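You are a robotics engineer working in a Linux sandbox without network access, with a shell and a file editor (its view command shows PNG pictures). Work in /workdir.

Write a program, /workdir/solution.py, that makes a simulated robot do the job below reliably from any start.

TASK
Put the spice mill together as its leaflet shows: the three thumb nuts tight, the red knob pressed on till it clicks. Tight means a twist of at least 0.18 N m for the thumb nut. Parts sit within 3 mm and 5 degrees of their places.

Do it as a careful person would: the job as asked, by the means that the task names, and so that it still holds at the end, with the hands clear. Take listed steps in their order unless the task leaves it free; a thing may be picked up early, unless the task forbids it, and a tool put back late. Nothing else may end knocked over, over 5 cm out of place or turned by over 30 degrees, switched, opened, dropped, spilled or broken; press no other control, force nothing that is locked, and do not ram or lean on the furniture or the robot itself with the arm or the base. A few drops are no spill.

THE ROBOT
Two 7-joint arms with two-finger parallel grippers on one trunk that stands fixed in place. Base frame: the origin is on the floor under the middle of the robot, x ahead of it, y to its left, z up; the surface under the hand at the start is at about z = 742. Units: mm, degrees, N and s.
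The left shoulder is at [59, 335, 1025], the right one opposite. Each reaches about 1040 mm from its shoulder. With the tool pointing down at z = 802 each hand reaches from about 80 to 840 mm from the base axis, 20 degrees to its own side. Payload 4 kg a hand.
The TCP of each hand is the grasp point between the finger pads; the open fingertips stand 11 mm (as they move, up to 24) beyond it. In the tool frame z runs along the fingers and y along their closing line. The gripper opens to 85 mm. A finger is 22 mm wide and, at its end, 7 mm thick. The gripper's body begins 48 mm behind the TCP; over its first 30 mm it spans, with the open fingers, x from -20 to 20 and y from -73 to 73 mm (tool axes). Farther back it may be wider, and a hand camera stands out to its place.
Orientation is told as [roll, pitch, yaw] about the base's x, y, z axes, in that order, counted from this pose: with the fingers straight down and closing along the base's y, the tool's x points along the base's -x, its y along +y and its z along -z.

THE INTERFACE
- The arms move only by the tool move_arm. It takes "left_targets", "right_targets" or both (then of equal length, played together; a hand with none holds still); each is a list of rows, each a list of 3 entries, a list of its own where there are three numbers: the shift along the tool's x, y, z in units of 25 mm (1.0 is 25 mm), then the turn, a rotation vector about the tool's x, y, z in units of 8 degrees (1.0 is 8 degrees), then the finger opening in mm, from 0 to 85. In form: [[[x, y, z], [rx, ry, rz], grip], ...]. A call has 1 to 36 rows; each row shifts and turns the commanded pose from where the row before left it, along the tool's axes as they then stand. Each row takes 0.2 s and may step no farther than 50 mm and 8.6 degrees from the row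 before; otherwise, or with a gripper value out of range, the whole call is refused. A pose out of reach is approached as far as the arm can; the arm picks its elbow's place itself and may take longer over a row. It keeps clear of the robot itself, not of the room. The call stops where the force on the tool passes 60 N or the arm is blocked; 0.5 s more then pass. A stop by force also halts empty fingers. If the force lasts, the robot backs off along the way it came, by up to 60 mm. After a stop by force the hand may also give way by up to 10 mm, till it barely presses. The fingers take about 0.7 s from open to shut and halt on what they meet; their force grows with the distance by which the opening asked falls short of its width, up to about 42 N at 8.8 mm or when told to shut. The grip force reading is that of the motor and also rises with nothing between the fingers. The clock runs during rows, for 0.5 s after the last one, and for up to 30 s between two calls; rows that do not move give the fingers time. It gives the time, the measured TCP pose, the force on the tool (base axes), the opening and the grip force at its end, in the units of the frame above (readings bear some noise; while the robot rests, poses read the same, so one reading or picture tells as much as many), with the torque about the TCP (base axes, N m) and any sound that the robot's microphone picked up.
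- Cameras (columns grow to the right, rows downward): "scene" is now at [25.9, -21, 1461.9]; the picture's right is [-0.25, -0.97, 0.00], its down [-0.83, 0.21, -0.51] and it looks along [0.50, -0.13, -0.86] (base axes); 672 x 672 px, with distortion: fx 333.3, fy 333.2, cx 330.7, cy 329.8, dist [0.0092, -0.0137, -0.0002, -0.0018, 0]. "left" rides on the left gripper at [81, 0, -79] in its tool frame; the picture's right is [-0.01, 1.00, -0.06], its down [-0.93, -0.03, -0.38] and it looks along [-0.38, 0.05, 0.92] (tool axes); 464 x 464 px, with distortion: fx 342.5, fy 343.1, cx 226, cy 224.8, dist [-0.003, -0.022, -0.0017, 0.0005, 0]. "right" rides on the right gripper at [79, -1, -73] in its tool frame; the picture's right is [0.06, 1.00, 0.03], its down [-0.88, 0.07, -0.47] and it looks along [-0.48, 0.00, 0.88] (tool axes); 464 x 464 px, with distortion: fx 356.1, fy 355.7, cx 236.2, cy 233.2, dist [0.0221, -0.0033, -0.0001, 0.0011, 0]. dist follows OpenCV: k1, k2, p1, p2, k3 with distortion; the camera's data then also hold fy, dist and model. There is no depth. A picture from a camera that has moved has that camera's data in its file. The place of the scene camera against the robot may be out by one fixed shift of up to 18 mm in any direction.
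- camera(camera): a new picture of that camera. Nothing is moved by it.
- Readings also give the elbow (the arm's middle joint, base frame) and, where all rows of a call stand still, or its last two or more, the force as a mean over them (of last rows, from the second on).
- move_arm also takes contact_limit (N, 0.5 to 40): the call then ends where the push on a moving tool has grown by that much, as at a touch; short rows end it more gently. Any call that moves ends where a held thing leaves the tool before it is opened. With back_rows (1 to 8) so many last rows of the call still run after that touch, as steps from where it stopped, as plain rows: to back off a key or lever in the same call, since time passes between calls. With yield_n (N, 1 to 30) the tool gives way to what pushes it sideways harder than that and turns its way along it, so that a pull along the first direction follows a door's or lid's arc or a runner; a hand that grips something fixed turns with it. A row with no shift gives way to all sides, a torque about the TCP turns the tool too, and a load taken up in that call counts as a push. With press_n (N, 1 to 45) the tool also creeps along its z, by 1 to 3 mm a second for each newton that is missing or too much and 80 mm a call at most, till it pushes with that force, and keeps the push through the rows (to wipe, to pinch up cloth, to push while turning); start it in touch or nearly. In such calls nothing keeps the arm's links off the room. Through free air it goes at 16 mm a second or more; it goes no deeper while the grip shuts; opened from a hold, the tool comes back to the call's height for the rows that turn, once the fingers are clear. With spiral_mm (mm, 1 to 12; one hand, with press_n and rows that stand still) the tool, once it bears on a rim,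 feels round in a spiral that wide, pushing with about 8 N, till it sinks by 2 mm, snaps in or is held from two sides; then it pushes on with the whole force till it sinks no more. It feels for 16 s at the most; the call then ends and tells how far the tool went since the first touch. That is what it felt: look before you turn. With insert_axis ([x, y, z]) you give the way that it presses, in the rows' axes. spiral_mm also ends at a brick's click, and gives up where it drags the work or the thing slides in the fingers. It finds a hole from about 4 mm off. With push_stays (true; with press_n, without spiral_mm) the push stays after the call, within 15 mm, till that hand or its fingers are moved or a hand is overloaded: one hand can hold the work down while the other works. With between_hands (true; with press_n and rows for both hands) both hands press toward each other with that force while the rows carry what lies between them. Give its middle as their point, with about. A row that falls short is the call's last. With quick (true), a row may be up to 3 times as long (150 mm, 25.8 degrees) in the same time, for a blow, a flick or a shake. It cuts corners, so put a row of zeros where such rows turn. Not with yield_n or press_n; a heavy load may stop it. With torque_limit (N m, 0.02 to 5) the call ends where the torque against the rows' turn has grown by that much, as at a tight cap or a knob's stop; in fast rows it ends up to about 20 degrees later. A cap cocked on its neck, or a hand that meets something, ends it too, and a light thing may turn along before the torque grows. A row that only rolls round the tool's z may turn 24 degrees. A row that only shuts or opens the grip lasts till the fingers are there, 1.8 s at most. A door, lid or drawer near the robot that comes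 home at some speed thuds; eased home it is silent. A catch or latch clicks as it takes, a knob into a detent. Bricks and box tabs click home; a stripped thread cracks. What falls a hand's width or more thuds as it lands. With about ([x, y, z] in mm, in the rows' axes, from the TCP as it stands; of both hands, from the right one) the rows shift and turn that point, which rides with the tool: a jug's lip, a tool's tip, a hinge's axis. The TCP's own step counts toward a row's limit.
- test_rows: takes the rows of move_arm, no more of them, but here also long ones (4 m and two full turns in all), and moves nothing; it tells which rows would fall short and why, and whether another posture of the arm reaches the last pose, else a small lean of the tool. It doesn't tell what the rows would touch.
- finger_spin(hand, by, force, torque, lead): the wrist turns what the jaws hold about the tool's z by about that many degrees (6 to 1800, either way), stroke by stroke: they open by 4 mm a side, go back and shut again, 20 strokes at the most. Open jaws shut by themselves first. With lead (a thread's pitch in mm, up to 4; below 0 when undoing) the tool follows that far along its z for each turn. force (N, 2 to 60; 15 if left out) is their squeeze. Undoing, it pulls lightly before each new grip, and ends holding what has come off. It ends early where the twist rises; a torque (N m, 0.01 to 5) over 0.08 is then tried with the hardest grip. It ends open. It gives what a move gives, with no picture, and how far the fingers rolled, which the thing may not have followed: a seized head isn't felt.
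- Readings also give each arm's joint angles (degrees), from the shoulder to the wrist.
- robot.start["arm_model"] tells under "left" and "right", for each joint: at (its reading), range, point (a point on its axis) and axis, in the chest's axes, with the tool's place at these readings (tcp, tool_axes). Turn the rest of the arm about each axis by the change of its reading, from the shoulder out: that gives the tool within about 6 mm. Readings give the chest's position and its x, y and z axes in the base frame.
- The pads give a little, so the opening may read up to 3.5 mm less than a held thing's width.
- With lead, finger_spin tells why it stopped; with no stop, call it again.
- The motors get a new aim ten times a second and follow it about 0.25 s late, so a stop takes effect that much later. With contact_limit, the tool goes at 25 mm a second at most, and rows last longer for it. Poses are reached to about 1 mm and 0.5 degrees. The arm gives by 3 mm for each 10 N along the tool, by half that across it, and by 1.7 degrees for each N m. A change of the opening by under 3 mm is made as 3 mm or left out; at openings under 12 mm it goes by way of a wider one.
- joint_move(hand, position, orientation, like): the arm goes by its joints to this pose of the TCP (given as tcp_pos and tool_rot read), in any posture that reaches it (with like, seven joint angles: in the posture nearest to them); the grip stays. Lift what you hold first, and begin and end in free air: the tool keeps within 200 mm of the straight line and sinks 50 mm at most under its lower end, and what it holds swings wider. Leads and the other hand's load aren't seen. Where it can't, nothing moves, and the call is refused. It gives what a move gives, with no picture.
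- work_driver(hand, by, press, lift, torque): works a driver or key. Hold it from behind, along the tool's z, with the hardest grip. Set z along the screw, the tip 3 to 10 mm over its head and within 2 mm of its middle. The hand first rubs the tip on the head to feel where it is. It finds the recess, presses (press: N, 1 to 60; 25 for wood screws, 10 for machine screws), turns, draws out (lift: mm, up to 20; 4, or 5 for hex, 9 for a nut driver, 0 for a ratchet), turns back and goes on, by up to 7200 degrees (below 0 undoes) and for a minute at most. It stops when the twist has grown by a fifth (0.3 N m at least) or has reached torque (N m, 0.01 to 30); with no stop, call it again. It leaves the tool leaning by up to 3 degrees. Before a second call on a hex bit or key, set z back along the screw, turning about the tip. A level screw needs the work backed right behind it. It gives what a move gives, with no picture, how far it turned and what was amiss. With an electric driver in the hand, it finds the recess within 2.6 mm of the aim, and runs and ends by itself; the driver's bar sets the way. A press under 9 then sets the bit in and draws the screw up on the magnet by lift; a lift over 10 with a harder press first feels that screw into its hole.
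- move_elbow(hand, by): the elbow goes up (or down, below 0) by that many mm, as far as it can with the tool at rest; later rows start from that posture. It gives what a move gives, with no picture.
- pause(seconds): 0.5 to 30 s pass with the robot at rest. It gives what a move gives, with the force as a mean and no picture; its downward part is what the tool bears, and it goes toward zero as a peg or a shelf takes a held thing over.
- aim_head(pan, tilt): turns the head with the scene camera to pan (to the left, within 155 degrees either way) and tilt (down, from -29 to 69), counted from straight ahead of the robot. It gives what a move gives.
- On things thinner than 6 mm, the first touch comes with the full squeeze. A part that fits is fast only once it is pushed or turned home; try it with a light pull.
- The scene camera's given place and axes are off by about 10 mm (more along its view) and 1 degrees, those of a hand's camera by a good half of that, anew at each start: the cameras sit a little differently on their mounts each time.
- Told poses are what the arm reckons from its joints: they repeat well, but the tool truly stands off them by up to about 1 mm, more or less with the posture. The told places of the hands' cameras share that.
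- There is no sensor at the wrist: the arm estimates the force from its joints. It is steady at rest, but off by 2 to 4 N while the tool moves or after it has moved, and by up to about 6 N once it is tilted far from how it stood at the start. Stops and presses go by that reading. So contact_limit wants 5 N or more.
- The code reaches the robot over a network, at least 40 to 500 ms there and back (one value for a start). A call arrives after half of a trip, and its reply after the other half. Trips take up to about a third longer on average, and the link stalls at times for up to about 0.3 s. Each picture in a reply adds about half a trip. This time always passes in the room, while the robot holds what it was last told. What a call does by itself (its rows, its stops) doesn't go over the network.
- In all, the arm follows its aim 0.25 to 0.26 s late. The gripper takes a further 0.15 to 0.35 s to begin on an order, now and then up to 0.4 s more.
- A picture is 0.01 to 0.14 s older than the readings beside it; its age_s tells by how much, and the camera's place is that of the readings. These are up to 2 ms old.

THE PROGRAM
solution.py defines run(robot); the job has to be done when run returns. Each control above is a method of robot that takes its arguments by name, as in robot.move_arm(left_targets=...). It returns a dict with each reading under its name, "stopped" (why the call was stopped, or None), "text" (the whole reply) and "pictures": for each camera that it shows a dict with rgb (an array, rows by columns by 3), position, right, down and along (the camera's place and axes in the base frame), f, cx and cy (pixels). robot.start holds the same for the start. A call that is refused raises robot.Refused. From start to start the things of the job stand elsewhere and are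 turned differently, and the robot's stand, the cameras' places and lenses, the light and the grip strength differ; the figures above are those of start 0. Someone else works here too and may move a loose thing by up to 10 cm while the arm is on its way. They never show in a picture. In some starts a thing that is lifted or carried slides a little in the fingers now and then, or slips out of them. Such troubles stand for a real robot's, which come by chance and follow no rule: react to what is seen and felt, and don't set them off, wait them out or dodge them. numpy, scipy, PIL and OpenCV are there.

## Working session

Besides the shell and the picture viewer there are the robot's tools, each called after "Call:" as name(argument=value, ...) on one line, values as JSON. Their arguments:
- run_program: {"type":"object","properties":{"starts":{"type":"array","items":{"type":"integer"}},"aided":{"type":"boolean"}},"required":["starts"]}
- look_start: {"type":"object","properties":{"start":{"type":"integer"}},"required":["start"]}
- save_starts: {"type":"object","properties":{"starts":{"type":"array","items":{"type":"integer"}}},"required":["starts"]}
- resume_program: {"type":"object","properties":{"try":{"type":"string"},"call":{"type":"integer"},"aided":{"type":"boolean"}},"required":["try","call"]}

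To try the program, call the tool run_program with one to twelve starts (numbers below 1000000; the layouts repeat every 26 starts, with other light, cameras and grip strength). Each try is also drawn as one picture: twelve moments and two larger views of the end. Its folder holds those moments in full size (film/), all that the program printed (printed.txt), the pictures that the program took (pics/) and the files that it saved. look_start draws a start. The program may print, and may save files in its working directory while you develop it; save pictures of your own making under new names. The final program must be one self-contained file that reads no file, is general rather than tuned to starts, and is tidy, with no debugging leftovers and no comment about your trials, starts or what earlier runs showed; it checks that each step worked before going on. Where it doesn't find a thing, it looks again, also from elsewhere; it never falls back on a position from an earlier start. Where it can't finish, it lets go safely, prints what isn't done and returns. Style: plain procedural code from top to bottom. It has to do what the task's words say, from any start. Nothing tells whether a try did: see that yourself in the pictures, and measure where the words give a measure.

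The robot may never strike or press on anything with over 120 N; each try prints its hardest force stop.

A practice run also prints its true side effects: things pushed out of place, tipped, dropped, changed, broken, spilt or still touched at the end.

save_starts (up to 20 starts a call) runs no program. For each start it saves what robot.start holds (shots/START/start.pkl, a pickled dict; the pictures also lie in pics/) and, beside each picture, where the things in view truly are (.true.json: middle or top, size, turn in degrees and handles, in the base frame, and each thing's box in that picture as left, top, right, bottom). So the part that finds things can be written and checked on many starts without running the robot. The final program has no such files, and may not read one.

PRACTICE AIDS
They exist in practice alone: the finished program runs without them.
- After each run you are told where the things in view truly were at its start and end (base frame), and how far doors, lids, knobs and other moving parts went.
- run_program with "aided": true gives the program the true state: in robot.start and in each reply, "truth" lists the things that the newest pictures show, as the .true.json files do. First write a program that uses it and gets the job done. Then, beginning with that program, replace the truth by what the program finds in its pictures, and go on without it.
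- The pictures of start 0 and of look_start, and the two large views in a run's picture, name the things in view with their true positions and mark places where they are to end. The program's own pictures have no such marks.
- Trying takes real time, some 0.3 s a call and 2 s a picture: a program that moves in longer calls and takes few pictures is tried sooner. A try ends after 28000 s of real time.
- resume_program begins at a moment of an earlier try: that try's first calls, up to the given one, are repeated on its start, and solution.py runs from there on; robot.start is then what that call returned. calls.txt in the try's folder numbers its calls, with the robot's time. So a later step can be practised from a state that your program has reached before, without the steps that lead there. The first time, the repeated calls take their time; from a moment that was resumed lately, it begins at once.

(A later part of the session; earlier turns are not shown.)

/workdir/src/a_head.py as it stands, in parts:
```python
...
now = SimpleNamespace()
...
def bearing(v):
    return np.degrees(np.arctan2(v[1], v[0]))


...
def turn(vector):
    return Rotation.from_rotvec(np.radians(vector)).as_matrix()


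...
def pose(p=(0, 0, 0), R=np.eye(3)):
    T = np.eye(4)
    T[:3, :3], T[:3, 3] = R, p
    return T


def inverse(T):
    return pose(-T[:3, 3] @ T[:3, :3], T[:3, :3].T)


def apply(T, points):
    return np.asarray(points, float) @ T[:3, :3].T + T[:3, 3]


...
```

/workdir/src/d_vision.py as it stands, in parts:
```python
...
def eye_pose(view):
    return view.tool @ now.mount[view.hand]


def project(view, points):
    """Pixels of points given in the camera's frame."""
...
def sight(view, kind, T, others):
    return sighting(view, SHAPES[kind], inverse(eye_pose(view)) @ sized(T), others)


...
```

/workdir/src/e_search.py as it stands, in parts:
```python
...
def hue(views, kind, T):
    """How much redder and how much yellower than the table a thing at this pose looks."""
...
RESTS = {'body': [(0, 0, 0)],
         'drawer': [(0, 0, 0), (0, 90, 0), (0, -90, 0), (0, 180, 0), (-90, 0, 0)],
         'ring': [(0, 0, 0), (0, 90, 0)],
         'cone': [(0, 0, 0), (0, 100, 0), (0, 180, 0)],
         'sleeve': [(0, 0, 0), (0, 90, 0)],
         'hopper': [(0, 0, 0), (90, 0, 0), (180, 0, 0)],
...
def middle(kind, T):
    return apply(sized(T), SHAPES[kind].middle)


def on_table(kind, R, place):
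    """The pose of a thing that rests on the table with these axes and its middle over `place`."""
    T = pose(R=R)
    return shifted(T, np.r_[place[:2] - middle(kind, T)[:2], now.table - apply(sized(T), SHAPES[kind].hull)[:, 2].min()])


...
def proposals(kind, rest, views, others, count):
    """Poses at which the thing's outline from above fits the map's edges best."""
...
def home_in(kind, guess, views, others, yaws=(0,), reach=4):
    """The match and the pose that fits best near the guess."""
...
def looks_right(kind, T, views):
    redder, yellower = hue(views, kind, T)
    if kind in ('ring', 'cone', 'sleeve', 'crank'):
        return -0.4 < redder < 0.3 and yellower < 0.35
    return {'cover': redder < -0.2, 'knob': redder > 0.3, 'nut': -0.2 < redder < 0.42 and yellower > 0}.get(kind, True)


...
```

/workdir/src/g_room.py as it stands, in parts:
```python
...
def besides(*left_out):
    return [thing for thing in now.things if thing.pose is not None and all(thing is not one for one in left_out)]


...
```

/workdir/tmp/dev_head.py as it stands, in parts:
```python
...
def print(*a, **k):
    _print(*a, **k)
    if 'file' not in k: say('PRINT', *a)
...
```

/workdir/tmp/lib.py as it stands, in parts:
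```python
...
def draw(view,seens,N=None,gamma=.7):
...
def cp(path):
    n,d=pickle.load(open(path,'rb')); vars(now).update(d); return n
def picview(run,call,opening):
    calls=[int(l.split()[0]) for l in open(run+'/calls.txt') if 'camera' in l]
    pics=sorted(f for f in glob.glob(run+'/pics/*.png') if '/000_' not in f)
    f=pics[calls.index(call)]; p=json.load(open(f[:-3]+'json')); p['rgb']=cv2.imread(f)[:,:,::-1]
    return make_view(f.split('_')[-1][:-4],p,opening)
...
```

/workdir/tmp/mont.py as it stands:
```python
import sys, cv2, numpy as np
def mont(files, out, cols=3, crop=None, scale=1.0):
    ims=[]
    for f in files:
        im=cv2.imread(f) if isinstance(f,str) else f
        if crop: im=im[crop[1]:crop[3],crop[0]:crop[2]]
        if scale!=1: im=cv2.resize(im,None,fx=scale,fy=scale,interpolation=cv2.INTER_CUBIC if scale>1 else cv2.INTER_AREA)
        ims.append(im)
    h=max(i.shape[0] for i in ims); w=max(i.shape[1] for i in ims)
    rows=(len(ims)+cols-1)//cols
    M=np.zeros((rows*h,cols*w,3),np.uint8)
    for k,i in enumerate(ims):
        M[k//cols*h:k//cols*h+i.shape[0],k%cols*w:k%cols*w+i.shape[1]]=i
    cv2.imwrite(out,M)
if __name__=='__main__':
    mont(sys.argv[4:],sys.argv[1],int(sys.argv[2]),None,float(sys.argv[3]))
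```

View /workdir/runs/026_start5/film/11_2205s.png

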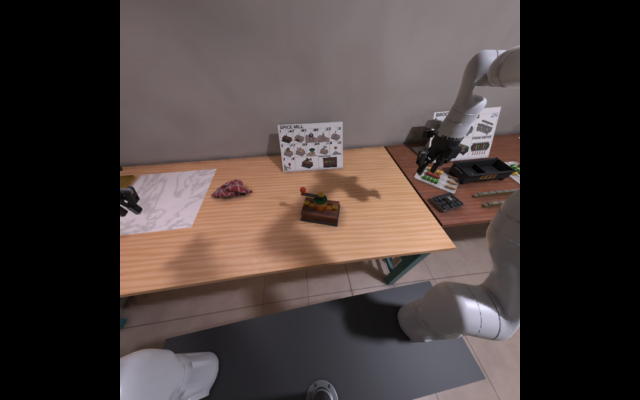

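```bash
cd /workdir && grep -h "measure_hold" runs/026_start{0,1,3,6,7,10,12}/log.txt | cut -c1-130; sed -n '/^7[0-9] /p;/^8[0-3] /p' runs/026_start0/joints.txt | cut -c1-250
```

```text
  78  150   fit 3 measure_hold cover 0.57 [ 0.11  0.11 -0.06] [0.   0.01 0.  ] true [-0.7  0.8  0.2] tilt 0
  80  153   fit 4 measure_hold cover 0.23 [ 0.24 -0.05 -0.  ] [-0.   -0.01  0.  ] true [ 0.2 -0.2 -3.1] tilt 1
 132  239   fit 12 measure_hold drawer 0.40 [ 0.18  0.24 -0.08] [-0.03 -0.    0.06] true [ 0.4 -0.9  0.7] tilt 0
 137  248   fit 13 measure_hold drawer 0.38 [ 0.18 -0.12 -0.12] [-0.02  0.06 -0.23] true [-1.3 -0.5  0.7] tilt 0
  78  158   fit 3 measure_hold nut 0.67 [-0.06  0.42  0.  ] [0. 0. 0.] true [-0.7 -1.1  0.3] tilt 0
  80  161   fit 4 measure_hold nut 0.68 [-0.02  0.   -0.  ] [ 0.  0. -0.] true [-0.8 -0.6  1.2] tilt 0
 116  220   fit 10 measure_hold drawer 0.49 [ 0.11 -0.24  0.  ] [-0.01 -0.    0.16] true [ 2.1 -0.5  1.1] tilt 0
 120  230   fit 11 measure_hold drawer 0.50 [ 0.05 -0.04 -0.05] [ 0.04  0.01 -0.29] true [-0.5 -1.6  1.2] tilt 0
 145  279   fit 16 measure_hold ring 0.46 [-0.09  0.04 -0.01] [ 0. -0.  0.] true [0.7 0.8 2. ] tilt 0
 151  292   fit 17 measure_hold ring 0.51 [ 0.07 -0.05 -0.01] [-0.01 -0.01  0.  ] true [-0.1  1.   1.9] tilt 0
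 175  337   fit 22 measure_hold cone 0.47 [-0.03  0.21 -0.  ] [ 0.    0.01 -0.  ] true [-0.1  1.1  2.3] tilt 0
 180  345   fit 23 measure_hold cone 0.52 [0.11 0.03 0.  ] [-0.01 -0.   -0.  ] true [-0.5  0.5  1.9] tilt 0
 197  380   fit 28 measure_hold sleeve 0.36 [0.03 0.21 0.  ] [ 0.02 -0.01 -0.  ] true [ 0.4 -0.3  1.3] tilt 0
 203  392   fit 29 measure_hold sleeve 0.36 [ 0.07 -0.02  0.  ] [-0.02  0.    0.  ] true [ 0.1 -1.2  1.8] tilt 0
 219  428   fit 34 measure_hold hopper 0.65 [ 0.15 -0.11 -0.01] [-0.   -0.13 -0.01] true [-0.1  1.4  1.3] tilt 0
 240  468   fit 37 measure_hold hopper 0.60 [-0.25  0.21  0.03] [ 0.05  0.07 -0.09] true [-0.1 -0.5  0.6] tilt 0
 245  476   fit 38 measure_hold hopper 0.61 [-0.03  0.03  0.02] [0.01 0.03 0.03] true [ 0.4 -0.4  0.9] tilt 0
 265  508   fit 43 measure_hold nut 0.62 [0.13 0.07 0.  ] [ 0. -0.  0.] true [-0.8 -0.6  0.7] tilt 0
 271  519   fit 44 measure_hold nut 0.60 [0.03 0.05 0.01] [-0.    0.01 -0.  ] true [ 0.9 -0.6  1. ] tilt 0
 396 1112   fit 58 measure_hold nut 0.69 [-0.31  0.47  0.01] [ 0.  0. -0.] true [0.8 0.5 1.3] tilt 0
 398 1116   fit 59 measure_hold nut 0.67 [0.01 0.01 0.  ] [-0.  0. -0.] true [0.2 0.1 0.7] tilt 0
 412 1145   fit 62 measure_hold nut 0.64 [0.12 0.25 0.02] [ 0.   -0.01  0.  ] true [-1.6 -0.8  1.1] tilt 0
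 452 1220   fit 67 measure_hold nut 0.59 [ 0.27 -0.42 -0.03] [-0.01 -0.   -0.  ] true [-0.1  0.3  3.2] tilt 180
 457 1229   fit 68 measure_hold nut 0.38 [-0.14 -0.01 -0.03] [-0.   -0.02 -0.  ] true [-0.3 -0.3  2.3] tilt 180
 545 1520   fit 77 measure_hold cover 0.63 [ 0.42 -0.11  0.  ] [-0.02  0.02  0.  ] true [1.2 0.2 0.2] tilt 0
 550 1528   fit 78 measure_hold cover 0.59 [-0.    0.03  0.01] [-0.03  0.01  0.  ] true [ 0.4 -0.   0.4] tilt 0
 572 1576   fit 83 measure_hold crank 0.67 [-0.14  0.11  0.01] [ 0.01 -0.   -0.19] true [ 0.7 -0.1  0.6] tilt 0
 578 1589   fit 84 measure_hold crank 0.55 [-0.23  0.05  0.01] [-0.01 -0.01  0.19] true [-0.2  0.2 -0.1] tilt 1
 596 1623   fit 89 measure_hold nut 0.56 [-0.02  0.25 -0.01] [ 0. -0.  0.] true [0.8 1.4 1.6] tilt 0
 623 1659   fit 92 measure_hold nut 0.62 [ 0.22 -0.19 -0.01] [ 0.   -0.01  0.  ] true [0.3 0.8 1.9] tilt 0
 626 1666   fit 93 measure_hold nut 0.60 [ 0.02 -0.07 -0.  ] [ 0.  0. -0.] true [-0.2  1.3  1.7] tilt 0
 644 1698   fit 96 measure_hold nut 0.67 [-0.06  0.22  0.02] [ 0. -0. -0.] true [-1.1 -1.5  0.9] tilt 0
 649 1707   fit 97 measure_hold nut 0.64 [0.04 0.01 0.02] [ 0.    0.01 -0.  ] true [ 0.5 -0.8  0.9] tilt 0
 755 2168   fit 111 measure_hold knob 0.62 [-0.    0.5  -0.02] [-0.    0.01 -0.15] true [-0.6 -0.3  2.4] tilt 81
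 758 2175   fit 112 measure_hold knob 0.60 [ 0.17 -0.19 -0.01] [-0.01 -0.   -0.  ] true [-0.9  1.4  0.6] tilt 0
 770 2198   fit 115 measure_hold knob 0.57 [-0.1  -0.39  0.01] [-0.    0.02 -0.  ] true [ 0.1 -0.7  1.8] tilt 0
 775 2206   fit 116 measure_hold knob 0.50 [ 0.04 -0.    0.01] [-0.    0.01 -0.  ] true [ 0.2 -0.5  1.7] tilt 0
  80  148   fit 3 measure_hold crank 0.67 [0.13 0.02 0.02] [ 0.    0.   -0.28] true [0.2 1.  0.3] tilt 0
  82  152   fit 4 measure_hold crank 0.59 [-0.06 -0.02  0.01] [-0.   -0.   -0.16] true [0.  0.6 0. ] tilt 0
  98  176   fit 7 measure_hold drawer 0.53 [-0.08 -0.12  0.05] [-0.01  0.03  0.12] true [ 0.7 -0.   0.9] tilt 0
 103  186   fit 8 measure_hold drawer 0.43 [0.06 0.   0.03] [ 0.    0.01 -0.06] true [ 0.5 -0.6  0.8] tilt 0
 119  216   fit 3 measure_hold hopper 0.64 [ 0.54 -0.14  0.08] [ 0.04 -0.15 -0.04] true [1.3 0.6 0.9] tilt 0
 121  220   fit 4 measure_hold hopper 0.61 [ 0.07 -0.22  0.05] [ 0.1  -0.04 -0.01] true [0.5 0.8 1.5] tilt 0
 156  284   fit 10 measure_hold drawer 0.53 [-0.28  0.02  0.04] [0.03 0.02 0.22] true [-0.7  0.5  0.8] tilt 0
 160  296   fit 11 measure_hold drawer 0.31 [ 0.19 -0.12  0.12] [-0.01  0.08  0.02] true [-0.3  0.9 -0.9] tilt 3
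  84  152   fit 3 measure_hold drawer 0.48 [-0.14 -0.05  0.03] [ 0.03 -0.15 -0.13] true [ 1.5 -0.1  1.4] tilt 0
  86  155   fit 4 measure_hold drawer 0.51 [ 0.   -0.04  0.04] [ 0.01 -0.05  0.02] true [ 1.2 -0.1  1.9] tilt 0
 103  180   fit 7 measure_hold knob 0.58 [ 0.29 -0.03  0.02] [ 0.01 -0.   -0.05] true [ 0.1 -1.3  3.4] tilt 81
 106  186   fit 8 measure_hold knob 0.60 [0.06 0.17 0.02] [-0.  0.  0.] true [0.2 2.1 1.6] tilt 0
 132  235   fit 14 measure_hold drawer 0.44 [ 0.23  0.27 -0.05] [-0.04  0.1   0.  ] true [-1.3 -2.1  2.2] tilt 0
 137  248   fit 15 measure_hold drawer 0.40 [ 0.08 -0.35  0.02] [-0.08  0.02  0.27] true [0.7 0.9 1.6] tilt 0
 145  272   fit 17 measure_hold drawer 0.47 [-0.05 -0.16 -0.  ] [ 0.01  0.08 -0.36] true [-1.4 -1.2  2.8] tilt 0
 163  298   fit 20 measure_hold drawer 0.45 [0.47 0.23 0.02] [ 0.02 -0.12  0.2 ] true [-1.  -1.8  1. ] tilt 0
 169  312   fit 21 measure_hold drawer 0.38 [-0.04 -0.03  0.08] [-0.03  0.07 -0.09] true [0.6 0.2 1.1] tilt 0
  86  170   fit 3 measure_hold drawer 0.41 [-0.13 -0.34 -0.05] [-0.01 -0.02  0.01] true [ 0.3 -0.5  1.1] tilt 0
  88  173   fit 4 measure_hold drawer 0.46 [-0.07  0.02 -0.05] [0.01 0.03 0.01] true [-0.   0.1  0.6] tilt 0
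 116  226   fit 9 measure_hold cover 0.56 [-0.28  0.23  0.  ] [-0.01  0.03 -0.  ] true [0.2 0.3 0.3] tilt 0
 118  230   fit 10 measure_hold cover 0.51 [-0.08  0.07 -0.01] [-0.01  0.02 -0.  ] true [0.1 0.1 0.6] tilt 0
 152  294   fit 16 measure_hold drawer 0.49 [ 0.1  -0.04  0.08] [ 0.01 -0.08 -0.  ] true [-2.1  0.3  0.7] tilt 0
 156  305   fit 17 measure_hold drawer 0.46 [-0.19 -0.14 -0.06] [-0.03 -0.09  0.28] true [ 1.2 -0.1  0.9] tilt 0
 185  364   fit 22 measure_hold ring 0.54 [-0.26 -0.13  0.02] [ 0.  0. -0.] true [ 0.5 -0.6  0.9] tilt 0
 190  374   fit 23 measure_hold ring 0.39 [-0.01  0.12 -0.  ] [-0.01  0.    0.  ] true [-0.3 -0.1  1.2] tilt 0
 213  410   fit 28 measure_hold cone 0.55 [-0.4   0.14  0.01] [0.   0.02 0.  ] true [0.2 0.3 0.8] tilt 0
 218  419   fit 29 measure_hold cone 0.50 [0.13 0.17 0.01] [-0.    0.01 -0.  ] true [0.  0.1 1.3] tilt 1
 237  455   fit 34 measure_hold sleeve 0.47 [-0.32 -0.02  0.  ] [ 0.01 -0.02 -0.  ] true [-0.2 -0.6  1. ] tilt 0
 243  467   fit 35 measure_hold sleeve 0.36 [0.   0.08 0.  ] [-0.02  0.    0.  ] true [ 0.1 -0.9  1.5] tilt 0
 270  512   fit 40 measure_hold hopper 0.67 [ 0.16 -0.11  0.03] [ 0.   -0.01 -0.1 ] true [-0.5  0.7  0.5] tilt 0
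 275  522   fit 41 measure_hold hopper 0.65 [-0.06  0.16 -0.05] [-0.   -0.   -0.13] true [-0.9  0.1  0.3] tilt 0
 294  555   fit 46 measure_hold nut 0.64 [-0.48 -0.04 -0.  ] [ 0.   -0.01  0.  ] true [0.1 0.3 0.1] tilt 0
 300  565   fit 47 measure_hold nut 0.66 [ 0.06  0.02 -0.  ] [-0.    0.01 -0.  ] true [-0.5  1.   0.8] tilt 0
 377  828   fit 61 measure_hold nut 0.70 [-0.14 -0.09  0.01] [-0.01  0.01 -0.  ] true [0.1 1.6 1.1] tilt 0
 382  837   fit 62 measure_hold nut 0.66 [ 0.04 -0.03  0.02] [-0.02  0.   -0.  ] true [-0.4  0.5  0.7] tilt 0
 483 1323   fit 76 measure_hold cover 0.55 [-0.01 -0.23  0.  ] [-0.03 -0.02 -0.  ] true [-0.4  1.   0.9] tilt 0
 489 1336   fit 77 measure_hold cover 0.51 [0.08 0.02 0.01] [ 0.03  0.01 -0.  ] true [-0.7 -0.9  0.4] tilt 0
 508 1369   fit 82 measure_hold crank 0.62 [ 0.08 -0.07  0.  ] [ 0.    0.01 -0.09] true [-0.8  1.2 -0.5] tilt 0
 513 1380   fit 83 measure_hold crank 0.58 [-0.   -0.05  0.02] [ 0.    0.01 -0.12] true [-0.8  0.6 -0.1] tilt 0
  81  153   fit 3 measure_hold crank 0.60 [-0.16  0.08  0.03] [-0.01  0.   -0.06] true [-0.1 -0.6 -0.6] tilt 0
  83  158   fit 4 measure_hold crank 0.64 [0.12 0.06 0.03] [-0.01 -0.01 -0.31] true [ 0.5 -0.3 -0.8] tilt 0
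 111  207   fit 10 measure_hold drawer 0.49 [ 0.03 -0.11 -0.06] [0.03 0.08 0.08] true [-0.  -0.1  0. ] tilt 0
 113  210   fit 11 measure_hold drawer 0.53 [ 0.02 -0.04 -0.08] [0.02 0.04 0.17] true [ 0.1 -0.3  0.1] tilt 0
 131  238   fit 14 measure_hold drawer 0.51 [ 0.41 -0.16 -0.12] [0.   0.02 0.13] true [0.1 0.7 0.1] tilt 0
 136  248   fit 15 measure_hold drawer 0.45 [ 0.08  0.06 -0.02] [0.01 0.03 0.04] true [-0.9  0.7  1.1] tilt 0
70 move_arm r [462 -14 846] [  0   0 180] [ 38  39   0  90   0  51 -38] off [0 0 0 1 0 0 1] 530 open 85.1 0.1 F [-0.3, -0.4, -0.7] 
72 move_arm r [462 -14 846] [  0   0 180] [ 38  39   0  90   0  51 -38] off [0 0 0 1 0 0 1] 530 open 43.2 0.1 F [-0.3, -0.3, -0.6] 
73 move_arm r [461 -15 800] [  0   0 180] [ 38  43   0  92   0  45 -38] off [0 0 0 1 0 0 1] 519 open 43.2 0.1 F [-0.6, 2.1, -0.3] 
75 move_arm r [462 -14 776] [  0   0 180] [ 38  46   0  92   0  42 -38] off [0 0 0 1 0 0 1] 519 open 43.2 0.0 F [-2.0, 0.4, -0.5] 
76 move_arm r [462 -15 776] [  0   0 180] [ 38  46   0  92   0  42 -38] off [ 0  0  0  1  0 -1  1] 519 open 25.9 41.8 F [-1.9, 0.3, -0.5] 
77 move_arm r [461 -15 806] [  0   0 180] [ 38  43   0  91   0  46 -38] off [0 0 0 1 0 0 1] 523 open 25.9 41.9 F [-0.8, 0.9, 0.0] cover [ 0.  -0.9 24.5] tilt 0 yaw -44.0
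79 move_arm r [443 114 800] [  0   0 180] [ 50  51   1  73  -1  56 -48] off [ 0 -1  1  1 -1 -1  1] 597 open 25.9 42.1 F [-0.3, 0.6, -0.9] cover [ 0.3  0.1 27.4] tilt 1 yaw -45.0
81 move_arm r [443 115 779] [  0   0 180] [ 50  53   1  74  -1  53 -48] off [ 0 -1  1  1 -1 -1  1] 595 open 25.9 41.8 F [-1.3, -0.6, 0.4] cover [ 0.1 -0.4 28. ] tilt 0 yaw -45.0
82 move_arm r [443 114 779] [  0   0 180] [ 50  53   1  74  -1  53 -48] off [ 0 -1  1  1 -1 -1  1] 595 open 25.9 41.6 F [-1.6, -0.4, 0.3] cover [-0.7  0.1 28. ] tilt 0 yaw -45.0
83 move_arm r [443 114 779] [  0   0 180] [ 50  53   1  74  -1  53 -48] off [ 0 -1  1  1 -1 -1  1] 595 open 35.3 0.0 F [-1.5, -0.2, 0.0] cover [ 0.2 -0.9 28. ] tilt 0 yaw -45.0
```

```bash
cd /workdir && tail -n +189 runs/026_start10/log.txt | cut -c1-200 | head -30; sed -n '/^53[0-9] /p;/^54[0-9] /p;/^55[0-9] /p' runs/026_start10/joints.txt | cut -c1-150; grep -n camera runs/026_start10/calls.txt | tail -22 | cut -c1-80
```

```text
 531 1412 PRINT Setback: the nut is not in the fingers
 534 1416    > move_elbow {'hand': 'right', 'by': 14.567325231831092}  [0.2, -0.6, -1.4]
 538 1426    > move_elbow {'hand': 'right', 'by': 10.416849524430518}  [-0.9, -0.4, -0.7]
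 541 1430    > move_elbow {'hand': 'right', 'by': 10.213046837950515}  [0.8, -1.1, -0.6]
 544 1436    > move_elbow {'hand': 'right', 'by': 17.509013118419716}  [0.6, -1.0, -0.3]
 554 1454    > move_elbow {'hand': 'left', 'by': 11.645392627921183}  [-0.9, -0.7, 0.1]
 557 1458    > move_elbow {'hand': 'left', 'by': 10.0}  [0.7, -1.3, -0.6]
 560 1463    > move_elbow {'hand': 'left', 'by': 27.260499380820875}  [1.0, -1.0, -0.5]
 562 1468    > move_elbow {'hand': 'right', 'by': 10.0}  [-0.4, -1.3, -1.7]
 567 1475    > move_elbow {'hand': 'right', 'by': 16.476301605738627}  [0.5, 0.0, -0.8]
 570 1479    > move_elbow {'hand': 'right', 'by': 18.349615147827308}  [-0.1, -0.5, -1.5]
 573 1484    > move_elbow {'hand': 'right', 'by': 11.005420555206001}  [0.8, -0.6, -1.7]
 576 1488    > move_elbow {'hand': 'right', 'by': 12.405801779402282}  [-0.1, -0.7, -0.9]
 579 1495    > move_elbow {'hand': 'right', 'by': 41.520052546025454}  [0.7, -0.2, -0.7]
 581 1500    > move_elbow {'hand': 'left', 'by': 12.188030513428203}  [0.5, -0.7, 1.1]
 586 1507    > move_elbow {'hand': 'left', 'by': 13.46533444339093}  [0.4, -0.5, -0.8]
 589 1511    > move_elbow {'hand': 'left', 'by': 18.51437227735869}  [0.7, -0.9, -1.4]
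 592 1516    > move_elbow {'hand': 'left', 'by': 10.190024215533413}  [1.1, -0.7, 0.2]
 595 1520    > move_elbow {'hand': 'left', 'by': 34.329041988651625}  [1.1, -1.2, 0.6]
 598 1526    > move_elbow {'hand': 'left', 'by': 39.05835742584509}  [0.6, -0.6, -0.8]
 600 1531    > move_elbow {'hand': 'right', 'by': 18.31653552107764}  [0.5, -0.7, -0.5]
 603 1536    > move_elbow {'hand': 'right', 'by': 15.148660060947122}  [0.4, -0.4, -1.0]
 606 1540    > move_elbow {'hand': 'right', 'by': 16.016047694255576}  [0.6, -0.1, -1.4]
 609 1544    > move_elbow {'hand': 'right', 'by': 89.32019219412041} right hand out of reach, approached as far as the arm can: row 1 [-0.3, -0.1, -0.5]
 611 1546    > move_arm {} right hand out of reach, approached as far as the arm can: row 7 (row 7: joint 1 at its end (1 is at the shoulder); short by 23.0 mm and 0.0 degrees) [0.3, -0.3, -1.1]
 611 1548 PRINT Setback: the right hand did not get where it should: out of reach
 612 1548    > move_elbow {'hand': 'left', 'by': 16.119360902748667}  [0.9, 0.3, -0.4]
 615 1553    > move_elbow {'hand': 'right', 'by': 74.54322169708394} right hand out of reach, approached as far as the arm can: row 1 [0.7, -1.1, -1.4]
 617 1559    > move_elbow {'hand': 'right', 'by': 13.69054066181252}  [1.1, -0.2, 0.0]
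 620 1562    > move_elbow {'hand': 'right', 'by': 10.4422873586891}  [0.2, 0.6, -0.9]
530 move_arm r [ 468 -300  769] [ 0  0 90] [ 18  39  19 114 -23  31 -72] off [ 13   1  19   1 -24   2  24] 414 open 25.3 30.7 F [1.4, -0.3, 0.0] nut [
531 move_arm r [ 467 -300  799] [ 0  0 90] [ 20  35  22 113 -21  35 -74] off [ 15   1  22   1 -22   2  22] 418 open 12.8 0.1 F [-1.0, -1.0, -1.5] nut 
532 move_arm r [ 467 -301  799] [ 0  0 90] [ 20  35  22 113 -21  35 -74] off [ 14   1  22   1 -22   2  22] 418 open 22.7 0.0 F [-0.9, -0.9, -1.5] 
533 move_arm r [ 467 -301  870] [ 0  0 90] [ 23  28  26 110 -16  46 -78] off [ 18   1  26   1 -16   1  17] 437 open 22.7 0.0 F [0.2, -0.6, -1.4] 
534 move_elbow r [ 467 -301  869] [ 0  0 90] [ 23  28  26 110 -16  47 -78] off [ 18   1  26   1 -16   2  17] 437 open 22.7 0.1 F [0.2, -0.6, -1.4] 
535 move_arm r [ 336 -299  942] [   0   24 -180] [ 25 -11  11 144  19  25 -30] off [11 -1 11  0  4  1 -3] 252 open 85.1 0.0 F [1.3, -1.0, -0.4] 
537 move_arm r [ 422 -369  942] [  0  24 180] [ 28   1  39 134 -15  22  24] off [36 -1 39  1 -5  1  7] 310 open 85.1 0.1 F [-0.9, -0.3, -0.7] 
538 move_elbow r [ 422 -369  942] [  0  24 180] [ 28   1  39 134 -15  22  24] off [36 -1 39  1 -5  1  7] 310 open 85.1 0.1 F [-0.9, -0.4, -0.7] 
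540 move_arm r [ 422 -229  942] [  0  24 180] [ 62   4  42 131  14  24 -32] off [38  0 42  2 -9 -2 11] 327 open 85.1 0.0 F [0.7, -1.1, -0.6] 
541 move_elbow r [ 422 -229  942] [  0  24 180] [ 62   4  42 131  14  24 -32] off [37  0 42  2 -9 -2 11] 327 open 85.1 0.1 F [0.8, -1.1, -0.6] 
543 move_arm r [ 480 -520 1022] [  0   0 180] [ -1  24  36  84 -14  76  38] off [ 23   2  36   1 -14   2  14] 552 open 85.1 0.0 F [0.4, -0.8, -0.4] 
544 move_elbow r [ 480 -520 1021] [  0   0 180] [ -5  23  30  84 -12  75  35] off [ 19   1  30   1 -12   1  11] 551 open 85.1 0.0 F [0.6, -1.0, -0.3] 
545 move_arm l [413 378 975] [   0   24 -180] [ -1  -3  11 130  -8  30  17] off [10  0 11  0  0  0  1] 326 open 85.1 0.0 F [1.2, -0.2, 0.3] 
547 move_arm l [672 376 974] [   0   25 -180] [  1  29  10  87 -11  40  14] off [ 5  0 10  0 -9  1  7] 538 open 85.1 0.1 F [-0.4, -0.9, 0.7] 
549 move_arm l [672 207 975] [  0  25 180] [24 31 17 85 -5 42 -8] off [ 10   0  17   1 -14  -1  12] 552 open 85.1 0.0 F [0.9, -0.6, -0.7] 
551 move_arm l [673  37 975] [  0  24 180] [ 41  40  20  69  -2  51 -27] off [ 10   0  20   2 -18  -2  12] 614 open 85.1 0.0 F [0.0, 0.2, 0.7] 
553 move_arm l [413  38 974] [  0  25 180] [ 77  16  31 110  16  41 -58] off [ 24   0  31   1 -13  -4  13] 438 open 85.1 0.1 F [-0.9, -0.7, 0.1] 
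554 move_elbow l [413  38 974] [  0  25 180] [ 77  16  31 110  16  41 -58] off [ 24   0  31   2 -13  -4  13] 438 open 85.1 0.1 F [-0.9, -0.7, 0.1] 
556 move_arm l [412 207 974] [   0   25 -180] [ 65   0  36 128  22  33 -44] off [35 -1 36  1  0  0  2] 345 open 85.1 0.0 F [0.7, -1.2, -0.5] 
557 move_elbow l [412 207 974] [   0   25 -180] [ 65   0  36 128  22  33 -44] off [35 -1 36  1  0  0  2] 345 open 85.1 0.0 F [0.7, -1.3, -0.6] 
559 move_arm l [ 480  520 1021] [   0    0 -180] [  7  27  49  85 -20  78  43] off [ 31   5  49   1 -20   4  20] 552 open 85.1 0.1 F [1.0, -0.9, -0.9]
963:963 2140.7 s camera
965:965 2143.8 s camera
968:968 2148.1 s camera
971:971 2152.5 s camera
974:974 2156.7 s camera
979:979 2166.0 s camera
982:982 2170.6 s camera
985:985 2175.1 s camera
988:988 2179.2 s camera
991:991 2183.7 s camera
994:994 2187.6 s camera
999:999 2199.3 s camera
1002:1002 2203.9 s camera
1005:1005 2208.0 s camera
1008:1008 2212.4 s camera
1011:1011 2216.9 s camera
1014:1014 2222.0 s camera
1019:1019 2232.7 s camera
1022:1022 2237.4 s camera
1025:1025 2241.6 s camera
1028:1028 2245.6 s camera
1036:1036 2261.8 s camera
```

```bash
cd /workdir && cat > tmp/t7.py <<'E'
exec(open('/workdir/tmp/lib.py').read())
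run='runs/026_start10'; cp(run+'/cp_14.pkl')
V=[picview(run,c,85) for c in (536,539,542)]
nut=[t for t in now.things if t.kind=='nut' and t.seat is None][0]; print(nut.pose[:3,3]); nut.pose=None
ims=[]
for rest in RESTS['nut']:
    for g in proposals('nut',rest,V,besides(),4):
        s,T=home_in('nut',g,V,besides())
        print(rest,middle('nut',T),round(bearing(T[:3,2])),round(s,2),np.round(hue(V,'nut',T),2),looks_right('nut',T,V))
        if rest[1]==90 and not ims: ims=[draw(v,[sight(v,'nut',T,[])],100) for v in V]
T=on_table('nut',turn((0,90,0)),np.array([452,-306]))
for v in V:
    p=project(v,apply(inverse(eye_pose(v)),middle('nut',T))).astype(int)
    ims.append(cv2.resize(v.rgb[p[1]-25:p[1]+25,p[0]-25:p[0]+25,::-1],(200,200),interpolation=cv2.INTER_CUBIC))
mont(ims,'tmp/a.png',3); mont([v.rgb[:,:,::-1] for v in V]+['tmp/a.png'],'tmp/o.png',2)
E
python3 tmp/t7.py
```

```text
[ 467.23 -301.53  740.46]
(0, 0, 0) [ 580.96 -254.88  747.51] 74 0.65 [-0.03  0.26] True
(0, 0, 0) [ 467.14 -302.91  747.32] -167 0.52 [0.02 0.5 ] True
(0, 0, 0) [ 515.85 -347.79  747.23] -46 0.11 [-0.05 -0.09] False
(0, 0, 0) [ 508.36 -428.69  747.33] 13 0.19 [-0.2 -0.3] False
(0, 180, 0) [ 580.46 -257.15  747.31] 92 0.4 [-0.03  0.25] True
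(0, 180, 0) [ 464.36 -308.25  747.32] 38 0.26 [0.01 0.49] True
(0, 180, 0) [ 472.14 -294.37  747.33] -72 0.15 [0.   0.03] True
(0, 180, 0) [ 512.17 -355.75  747.32] -129 0.12 [-0.05 -0.1 ] False
(0, 90, 0) [ 514.79 -352.35  752.91] -12 0.11 [-0.06 -0.11] False
(0, 90, 0) [ 469.33 -302.58  752.95] 158 0.26 [0.02 0.52] True
(0, 90, 0) [ 578.46 -252.69  752.9 ] 1 0.11 [-0.08  0.12] True
(0, 90, 0) [ 472.91 -294.03  752.93] 156 0.38 [0.07 0.56] True
```

View /workdir/tmp/o.png

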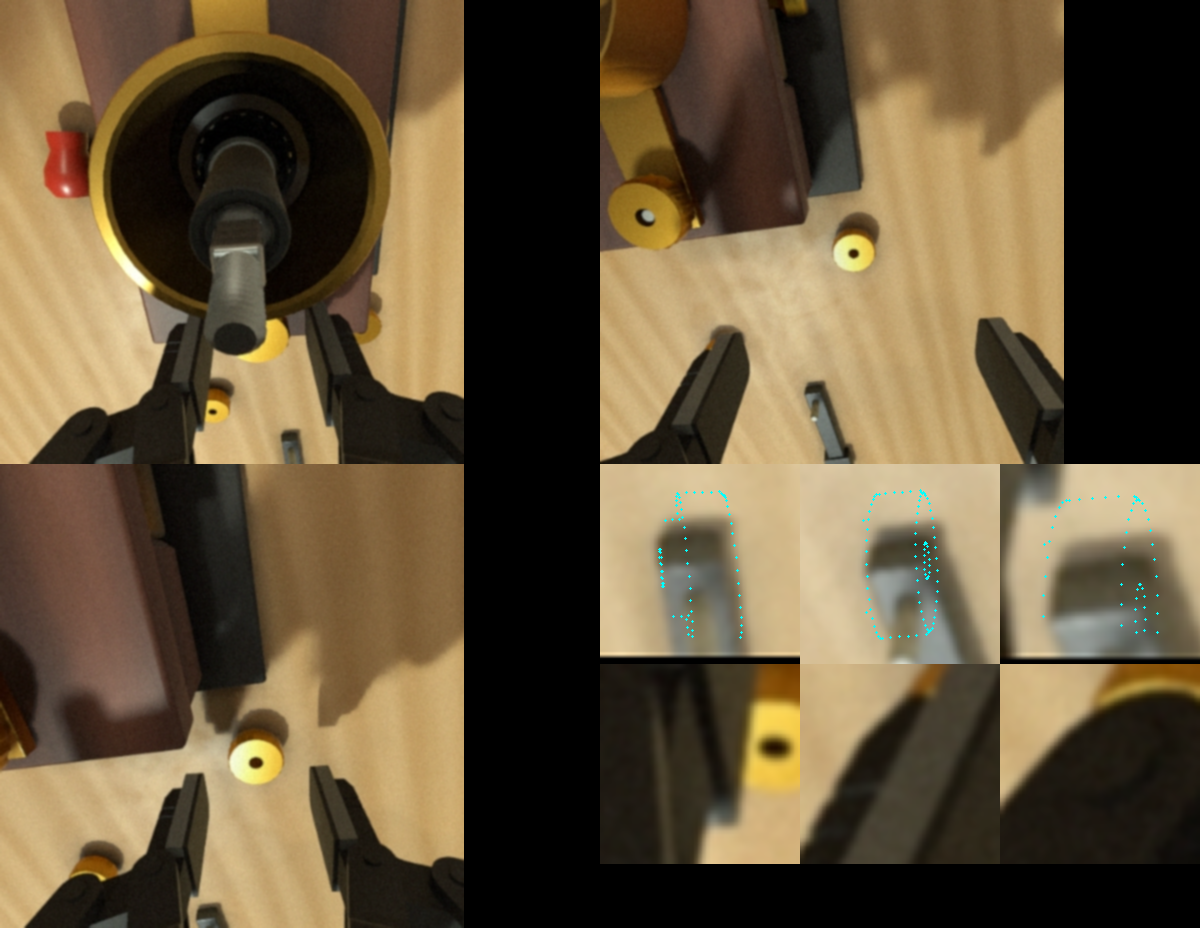

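```bash
cd /workdir && ls runs/026_start10/pics/*.png | wc -l; grep -c camera runs/026_start10/calls.txt; ls runs/026_start10/pics/*.png | sed -n '1,6p;150,152p' ; ls runs/026_start10/pics/*.png | tail -3; sed -n '530,542p' runs/026_start10/calls.txt; cat runs/026_start10/pics/100_*.json; du -sh runs; df -h /workdir | tail -1
```

```text
273
270
runs/026_start10/pics/000_left.png
runs/026_start10/pics/000_right.png
runs/026_start10/pics/000_scene.png
runs/026_start10/pics/006_left.png
runs/026_start10/pics/008_left.png
runs/026_start10/pics/010_left.png
runs/026_start10/pics/579_right.png
runs/026_start10/pics/583_right.png
runs/026_start10/pics/586_right.png
runs/026_start10/pics/989_left.png
runs/026_start10/pics/992_left.png
runs/026_start10/pics/995_left.png
530 1410.4 s move_arm
531 1412.4 s move_arm
532 1414.0 s move_arm
533 1416.5 s move_arm
534 1417.6 s move_elbow
535 1422.7 s move_arm
536 1423.0 s camera
537 1425.7 s move_arm
538 1426.8 s move_elbow
539 1427.1 s camera
540 1429.9 s move_arm
541 1431.1 s move_elbow
542 1431.4 s camera
945M	runs
/dev/vda        252G  2.4G   79G   3% /cat: 'runs/026_start10/pics/100_*.json': No such file or directory
```

```bash
cd /workdir && sed -i "s|pics=sorted(f for f in glob.glob(run+'/pics/\*.png') if '/000_' not in f)|pics=sorted((f for f in glob.glob(run+'/pics/*.png') if '/000_' not in f),key=lambda f:int(os.path.basename(f).split('_')[0]))|" tmp/lib.py && python3 tmp/t7.py
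```

```text
[ 467.23 -301.53  740.46]
(0, 0, 0) [ 454.45 -300.61  747.2 ] 175 0.26 [0.1  0.24] True
(0, 0, 0) [ 450.67 -126.67  747.3 ] -35 0.19 [0.12 0.04] True
(0, 0, 0) [ 211.79 -188.94  747.33] -137 0.09 [-0.01 -0.02] False
(0, 0, 0) [ 402.72 -237.21  747.29] -48 0.08 [0.01 0.  ] True
(0, 180, 0) [ 454.84 -299.85  747.26] -57 0.28 [0.1  0.23] True
(0, 180, 0) [ 450.39 -123.3   747.34] -114 0.22 [0.16 0.04] True
(0, 180, 0) [ 501.29 -318.86  747.31] 135 0.08 [0.01 0.02] True
(0, 180, 0) [ 310.67 -459.61  747.35] 5 0.09 [-0.05 -0.11] False
(0, 90, 0) [ 452.66 -305.96  752.97] -159 0.41 [0.13 0.57] True
(0, 90, 0) [ 207.06 -304.36  752.95] 0 0.1 [ 0.   -0.01] False
(0, 90, 0) [ 207.64 -276.85  752.95] 1 0.08 [0.   0.01] True
(0, 90, 0) [ 209.27 -188.74  752.95] 0 0.08 [-0.01 -0.03] False
```

View /workdir/tmp/o.png

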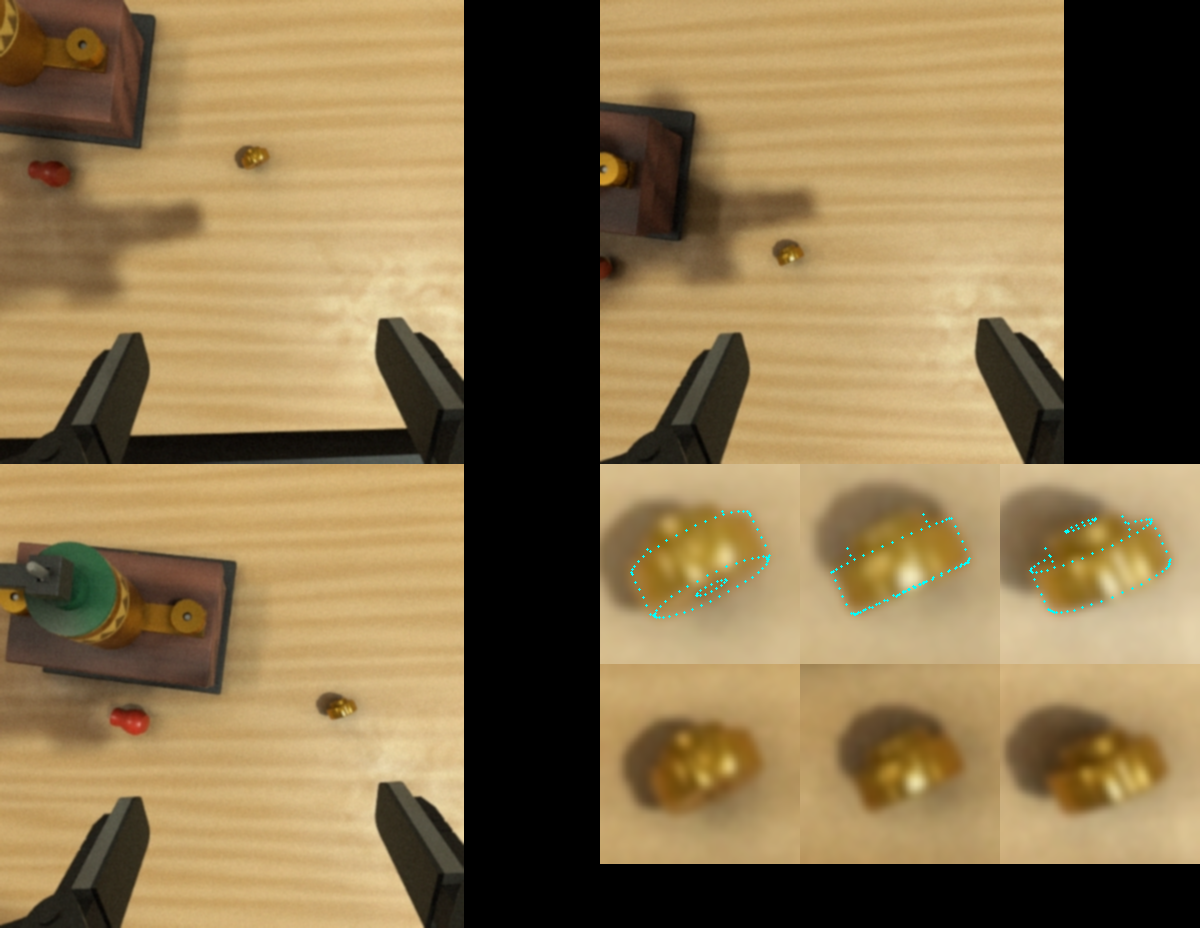

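```bash
cd /workdir && python3 tmp/mont.py tmp/o.png 3 1 $(for s in 5 1 10; do ls runs/026_start$s/f*gap_under_{ring,cone,sleeve}.jpg; done); grep -h "gap_under \(ring\|cone\|sleeve\)" runs/026_start{5,1,10}/log.txt; sed -n '/^16[0-9] /p;/^170 /p' runs/026_start5/joints.txt | cut -c1-250; grep -h "spiral" runs/026_*/log.txt | cut -c100-420
```

```text
 171  380   fit 19 gap_under ring 0.22 [-0.06 -0.14  0.64] [ 0. -0.  0.] true [-1.3 -2.1 -9.8] tilt 0
 198  443   fit 25 gap_under cone 0.44 [ 0.14 -0.35  0.11] [ 0. -0.  0.] true [-0.  -1.  -0.4] tilt 0
 229  503   fit 31 gap_under sleeve 0.41 [0.24 0.26 0.63] [-0.  0. -0.] true [ 0.1 -0.6  1.6] tilt 0
 164  321   fit 19 gap_under ring 0.30 [-0.29 -0.14 -0.76] [ 0.  0. -0.] true [-2.6  0.  -7.5] tilt 0
 185  357   fit 25 gap_under cone 0.52 [-0.24  0.08  1.01] [-0. -0.  0.] true [-0.7  1.1 -2.2] tilt 0
 209  408   fit 31 gap_under sleeve 0.38 [0.26 0.05 0.38] [-0.  0. -0.] true [-0.1 -0.9  4.2] tilt 0
 196  388   fit 25 gap_under ring 0.64 [ 0.47  0.21 -0.14] [-0.  0. -0.] true [ 0.4 -0.5  1.1] tilt 0
 227  436   fit 31 gap_under cone 0.50 [ 0.14 -0.29  0.9 ] [ 0.  0. -0.] true [ 0.  -0.1 -0.3] tilt 0
 252  482   fit 37 gap_under sleeve 0.41 [0.28 0.04 0.22] [-0. -0.  0.] true [-0.2 -0.6  3.4] tilt 0
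160 move_arm r [ 535 -115  938] [  0  28 -96] [  3  30  -8  95 -30  52  92] off [-6  0 -8  0  5 -2 -3] 504 open 40.9 23.0 F [-0.5, 1.5, -4.9] ring [-2.4  0.2 22.2] tilt 0 yaw -97.0
161 move_arm r [ 536 -115  938] [  0  28 -96] [  4  30  -8  95 -29  52  92] off [-6  0 -8  0  4 -2 -3] 505 open 40.9 23.1 F [2.1, -0.4, -5.5] ring [-2.8  0.2 21.2] tilt 1 yaw -97.0
162 move_arm r [ 536 -115  938] [  0  28 -96] [  4  30  -8  95 -29  52  92] off [-6  0 -8  0  4 -1 -3] 504 open 40.9 22.9 F [1.8, -0.9, -5.6] ring [-3.2  0.3 21.7] tilt 0 yaw -97.0
163 move_arm r [ 536 -115  938] [  0  28 -96] [  4  30  -8  95 -29  52  92] off [-6  0 -8  0  4 -1 -3] 504 open 40.9 22.6 F [1.9, -0.9, -5.7] ring [-3.2  0.3 21.6] tilt 0 yaw -97.0
164 move_arm r [ 535 -115  938] [  0  28 -96] [  4  30  -8  94 -29  52  92] off [-6  0 -8  0  4 -2 -3] 506 open 40.9 22.5 F [0.2, 0.4, -4.5] ring [-2.4  0.1 22. ] tilt 0 yaw -97.0
165 move_arm r [ 535 -114  849] [  0  28 -96] [  2  38 -10 100 -33  40 100] off [ -7   0 -10   0   8  -3  -6] 480 open 40.9 23.2 F [1.3, -0.1, -5.1] ring [-2.9 -0.2 22.1] tilt 0 yaw -97.0
166 move_arm r [ 536 -115  846] [  0  28 -96] [  2  39 -11 100 -34  38 102] off [ -8   0 -11   0   9  -4  -6] 477 open 40.9 23.3 F [-0.1, -1.8, -1.0] ring [-2.3  0.4 21.4] tilt 1 yaw -97.0
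167 move_arm r [ 534 -118  843] [  0  28 -96] [  0  39 -12 101 -34  37 102] off [ -8   1 -12   0  10  -4  -7] 472 open 40.9 22.6 F [0.3, -3.3, -0.3] ring [-1.9  0.2 21.8] tilt 6 yaw -98.0
168 move_arm r [ 534 -117  843] [  0  28 -96] [  2  39 -11 101 -33  38 101] off [ -8   1 -11   0   9  -3  -7] 476 open 40.9 22.6 F [-0.5, -2.0, -6.0] ring [-2.  -0.  21.9] tilt 5 yaw -98.0
169 move_arm r [ 535 -117  844] [  0  28 -96] [  1  39 -11 101 -34  38 101] off [ -8   1 -11   0   9  -4  -7] 476 open 48.4 0.0 F [0.5, -0.8, -3.8] ring [-3.6 -0.7 23.7] tilt 0 yaw -96.0
170 move_arm r [ 535 -117  889] [  0  28 -96] [  2  34 -10  98 -31  44  97] off [ -7   0 -10   0   7  -3  -5] 487 open 48.4 0.2 F [0.2, -2.2, -4.0] 
197820141587237, 0.883032713170929]} the right tool went since the first touch: [-4.9, 0.1, -2.3] | stopped in row 3 (right hand): it sank and bears again, or is held from two sides; the commanded pose is now the measured one [-1.1, 1.4, 1.1]
51586472894881, 0.9838715510808806]} the left tool went since the first touch: [-0.4, -0.6, -0.1] [8.0, -1.5, 7.4]
33767619588206, 0.8838925040581772]} the right tool went since the first touch: [-1.9, -2.1, -2.2] | stopped in row 3 (right hand): it sank and bears again, or is held from two sides; the commanded pose is now the measured one [0.3, -3.3, -0.3]
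745285833477174, 0.9999741076557981]} the right tool went since the first touch: [0.4, 0.5, -1.4] | stopped in row 3 (right hand): it sank and bears again, or is held from two sides; the commanded pose is now the measured one [0.4, 0.4, -0.6]
```

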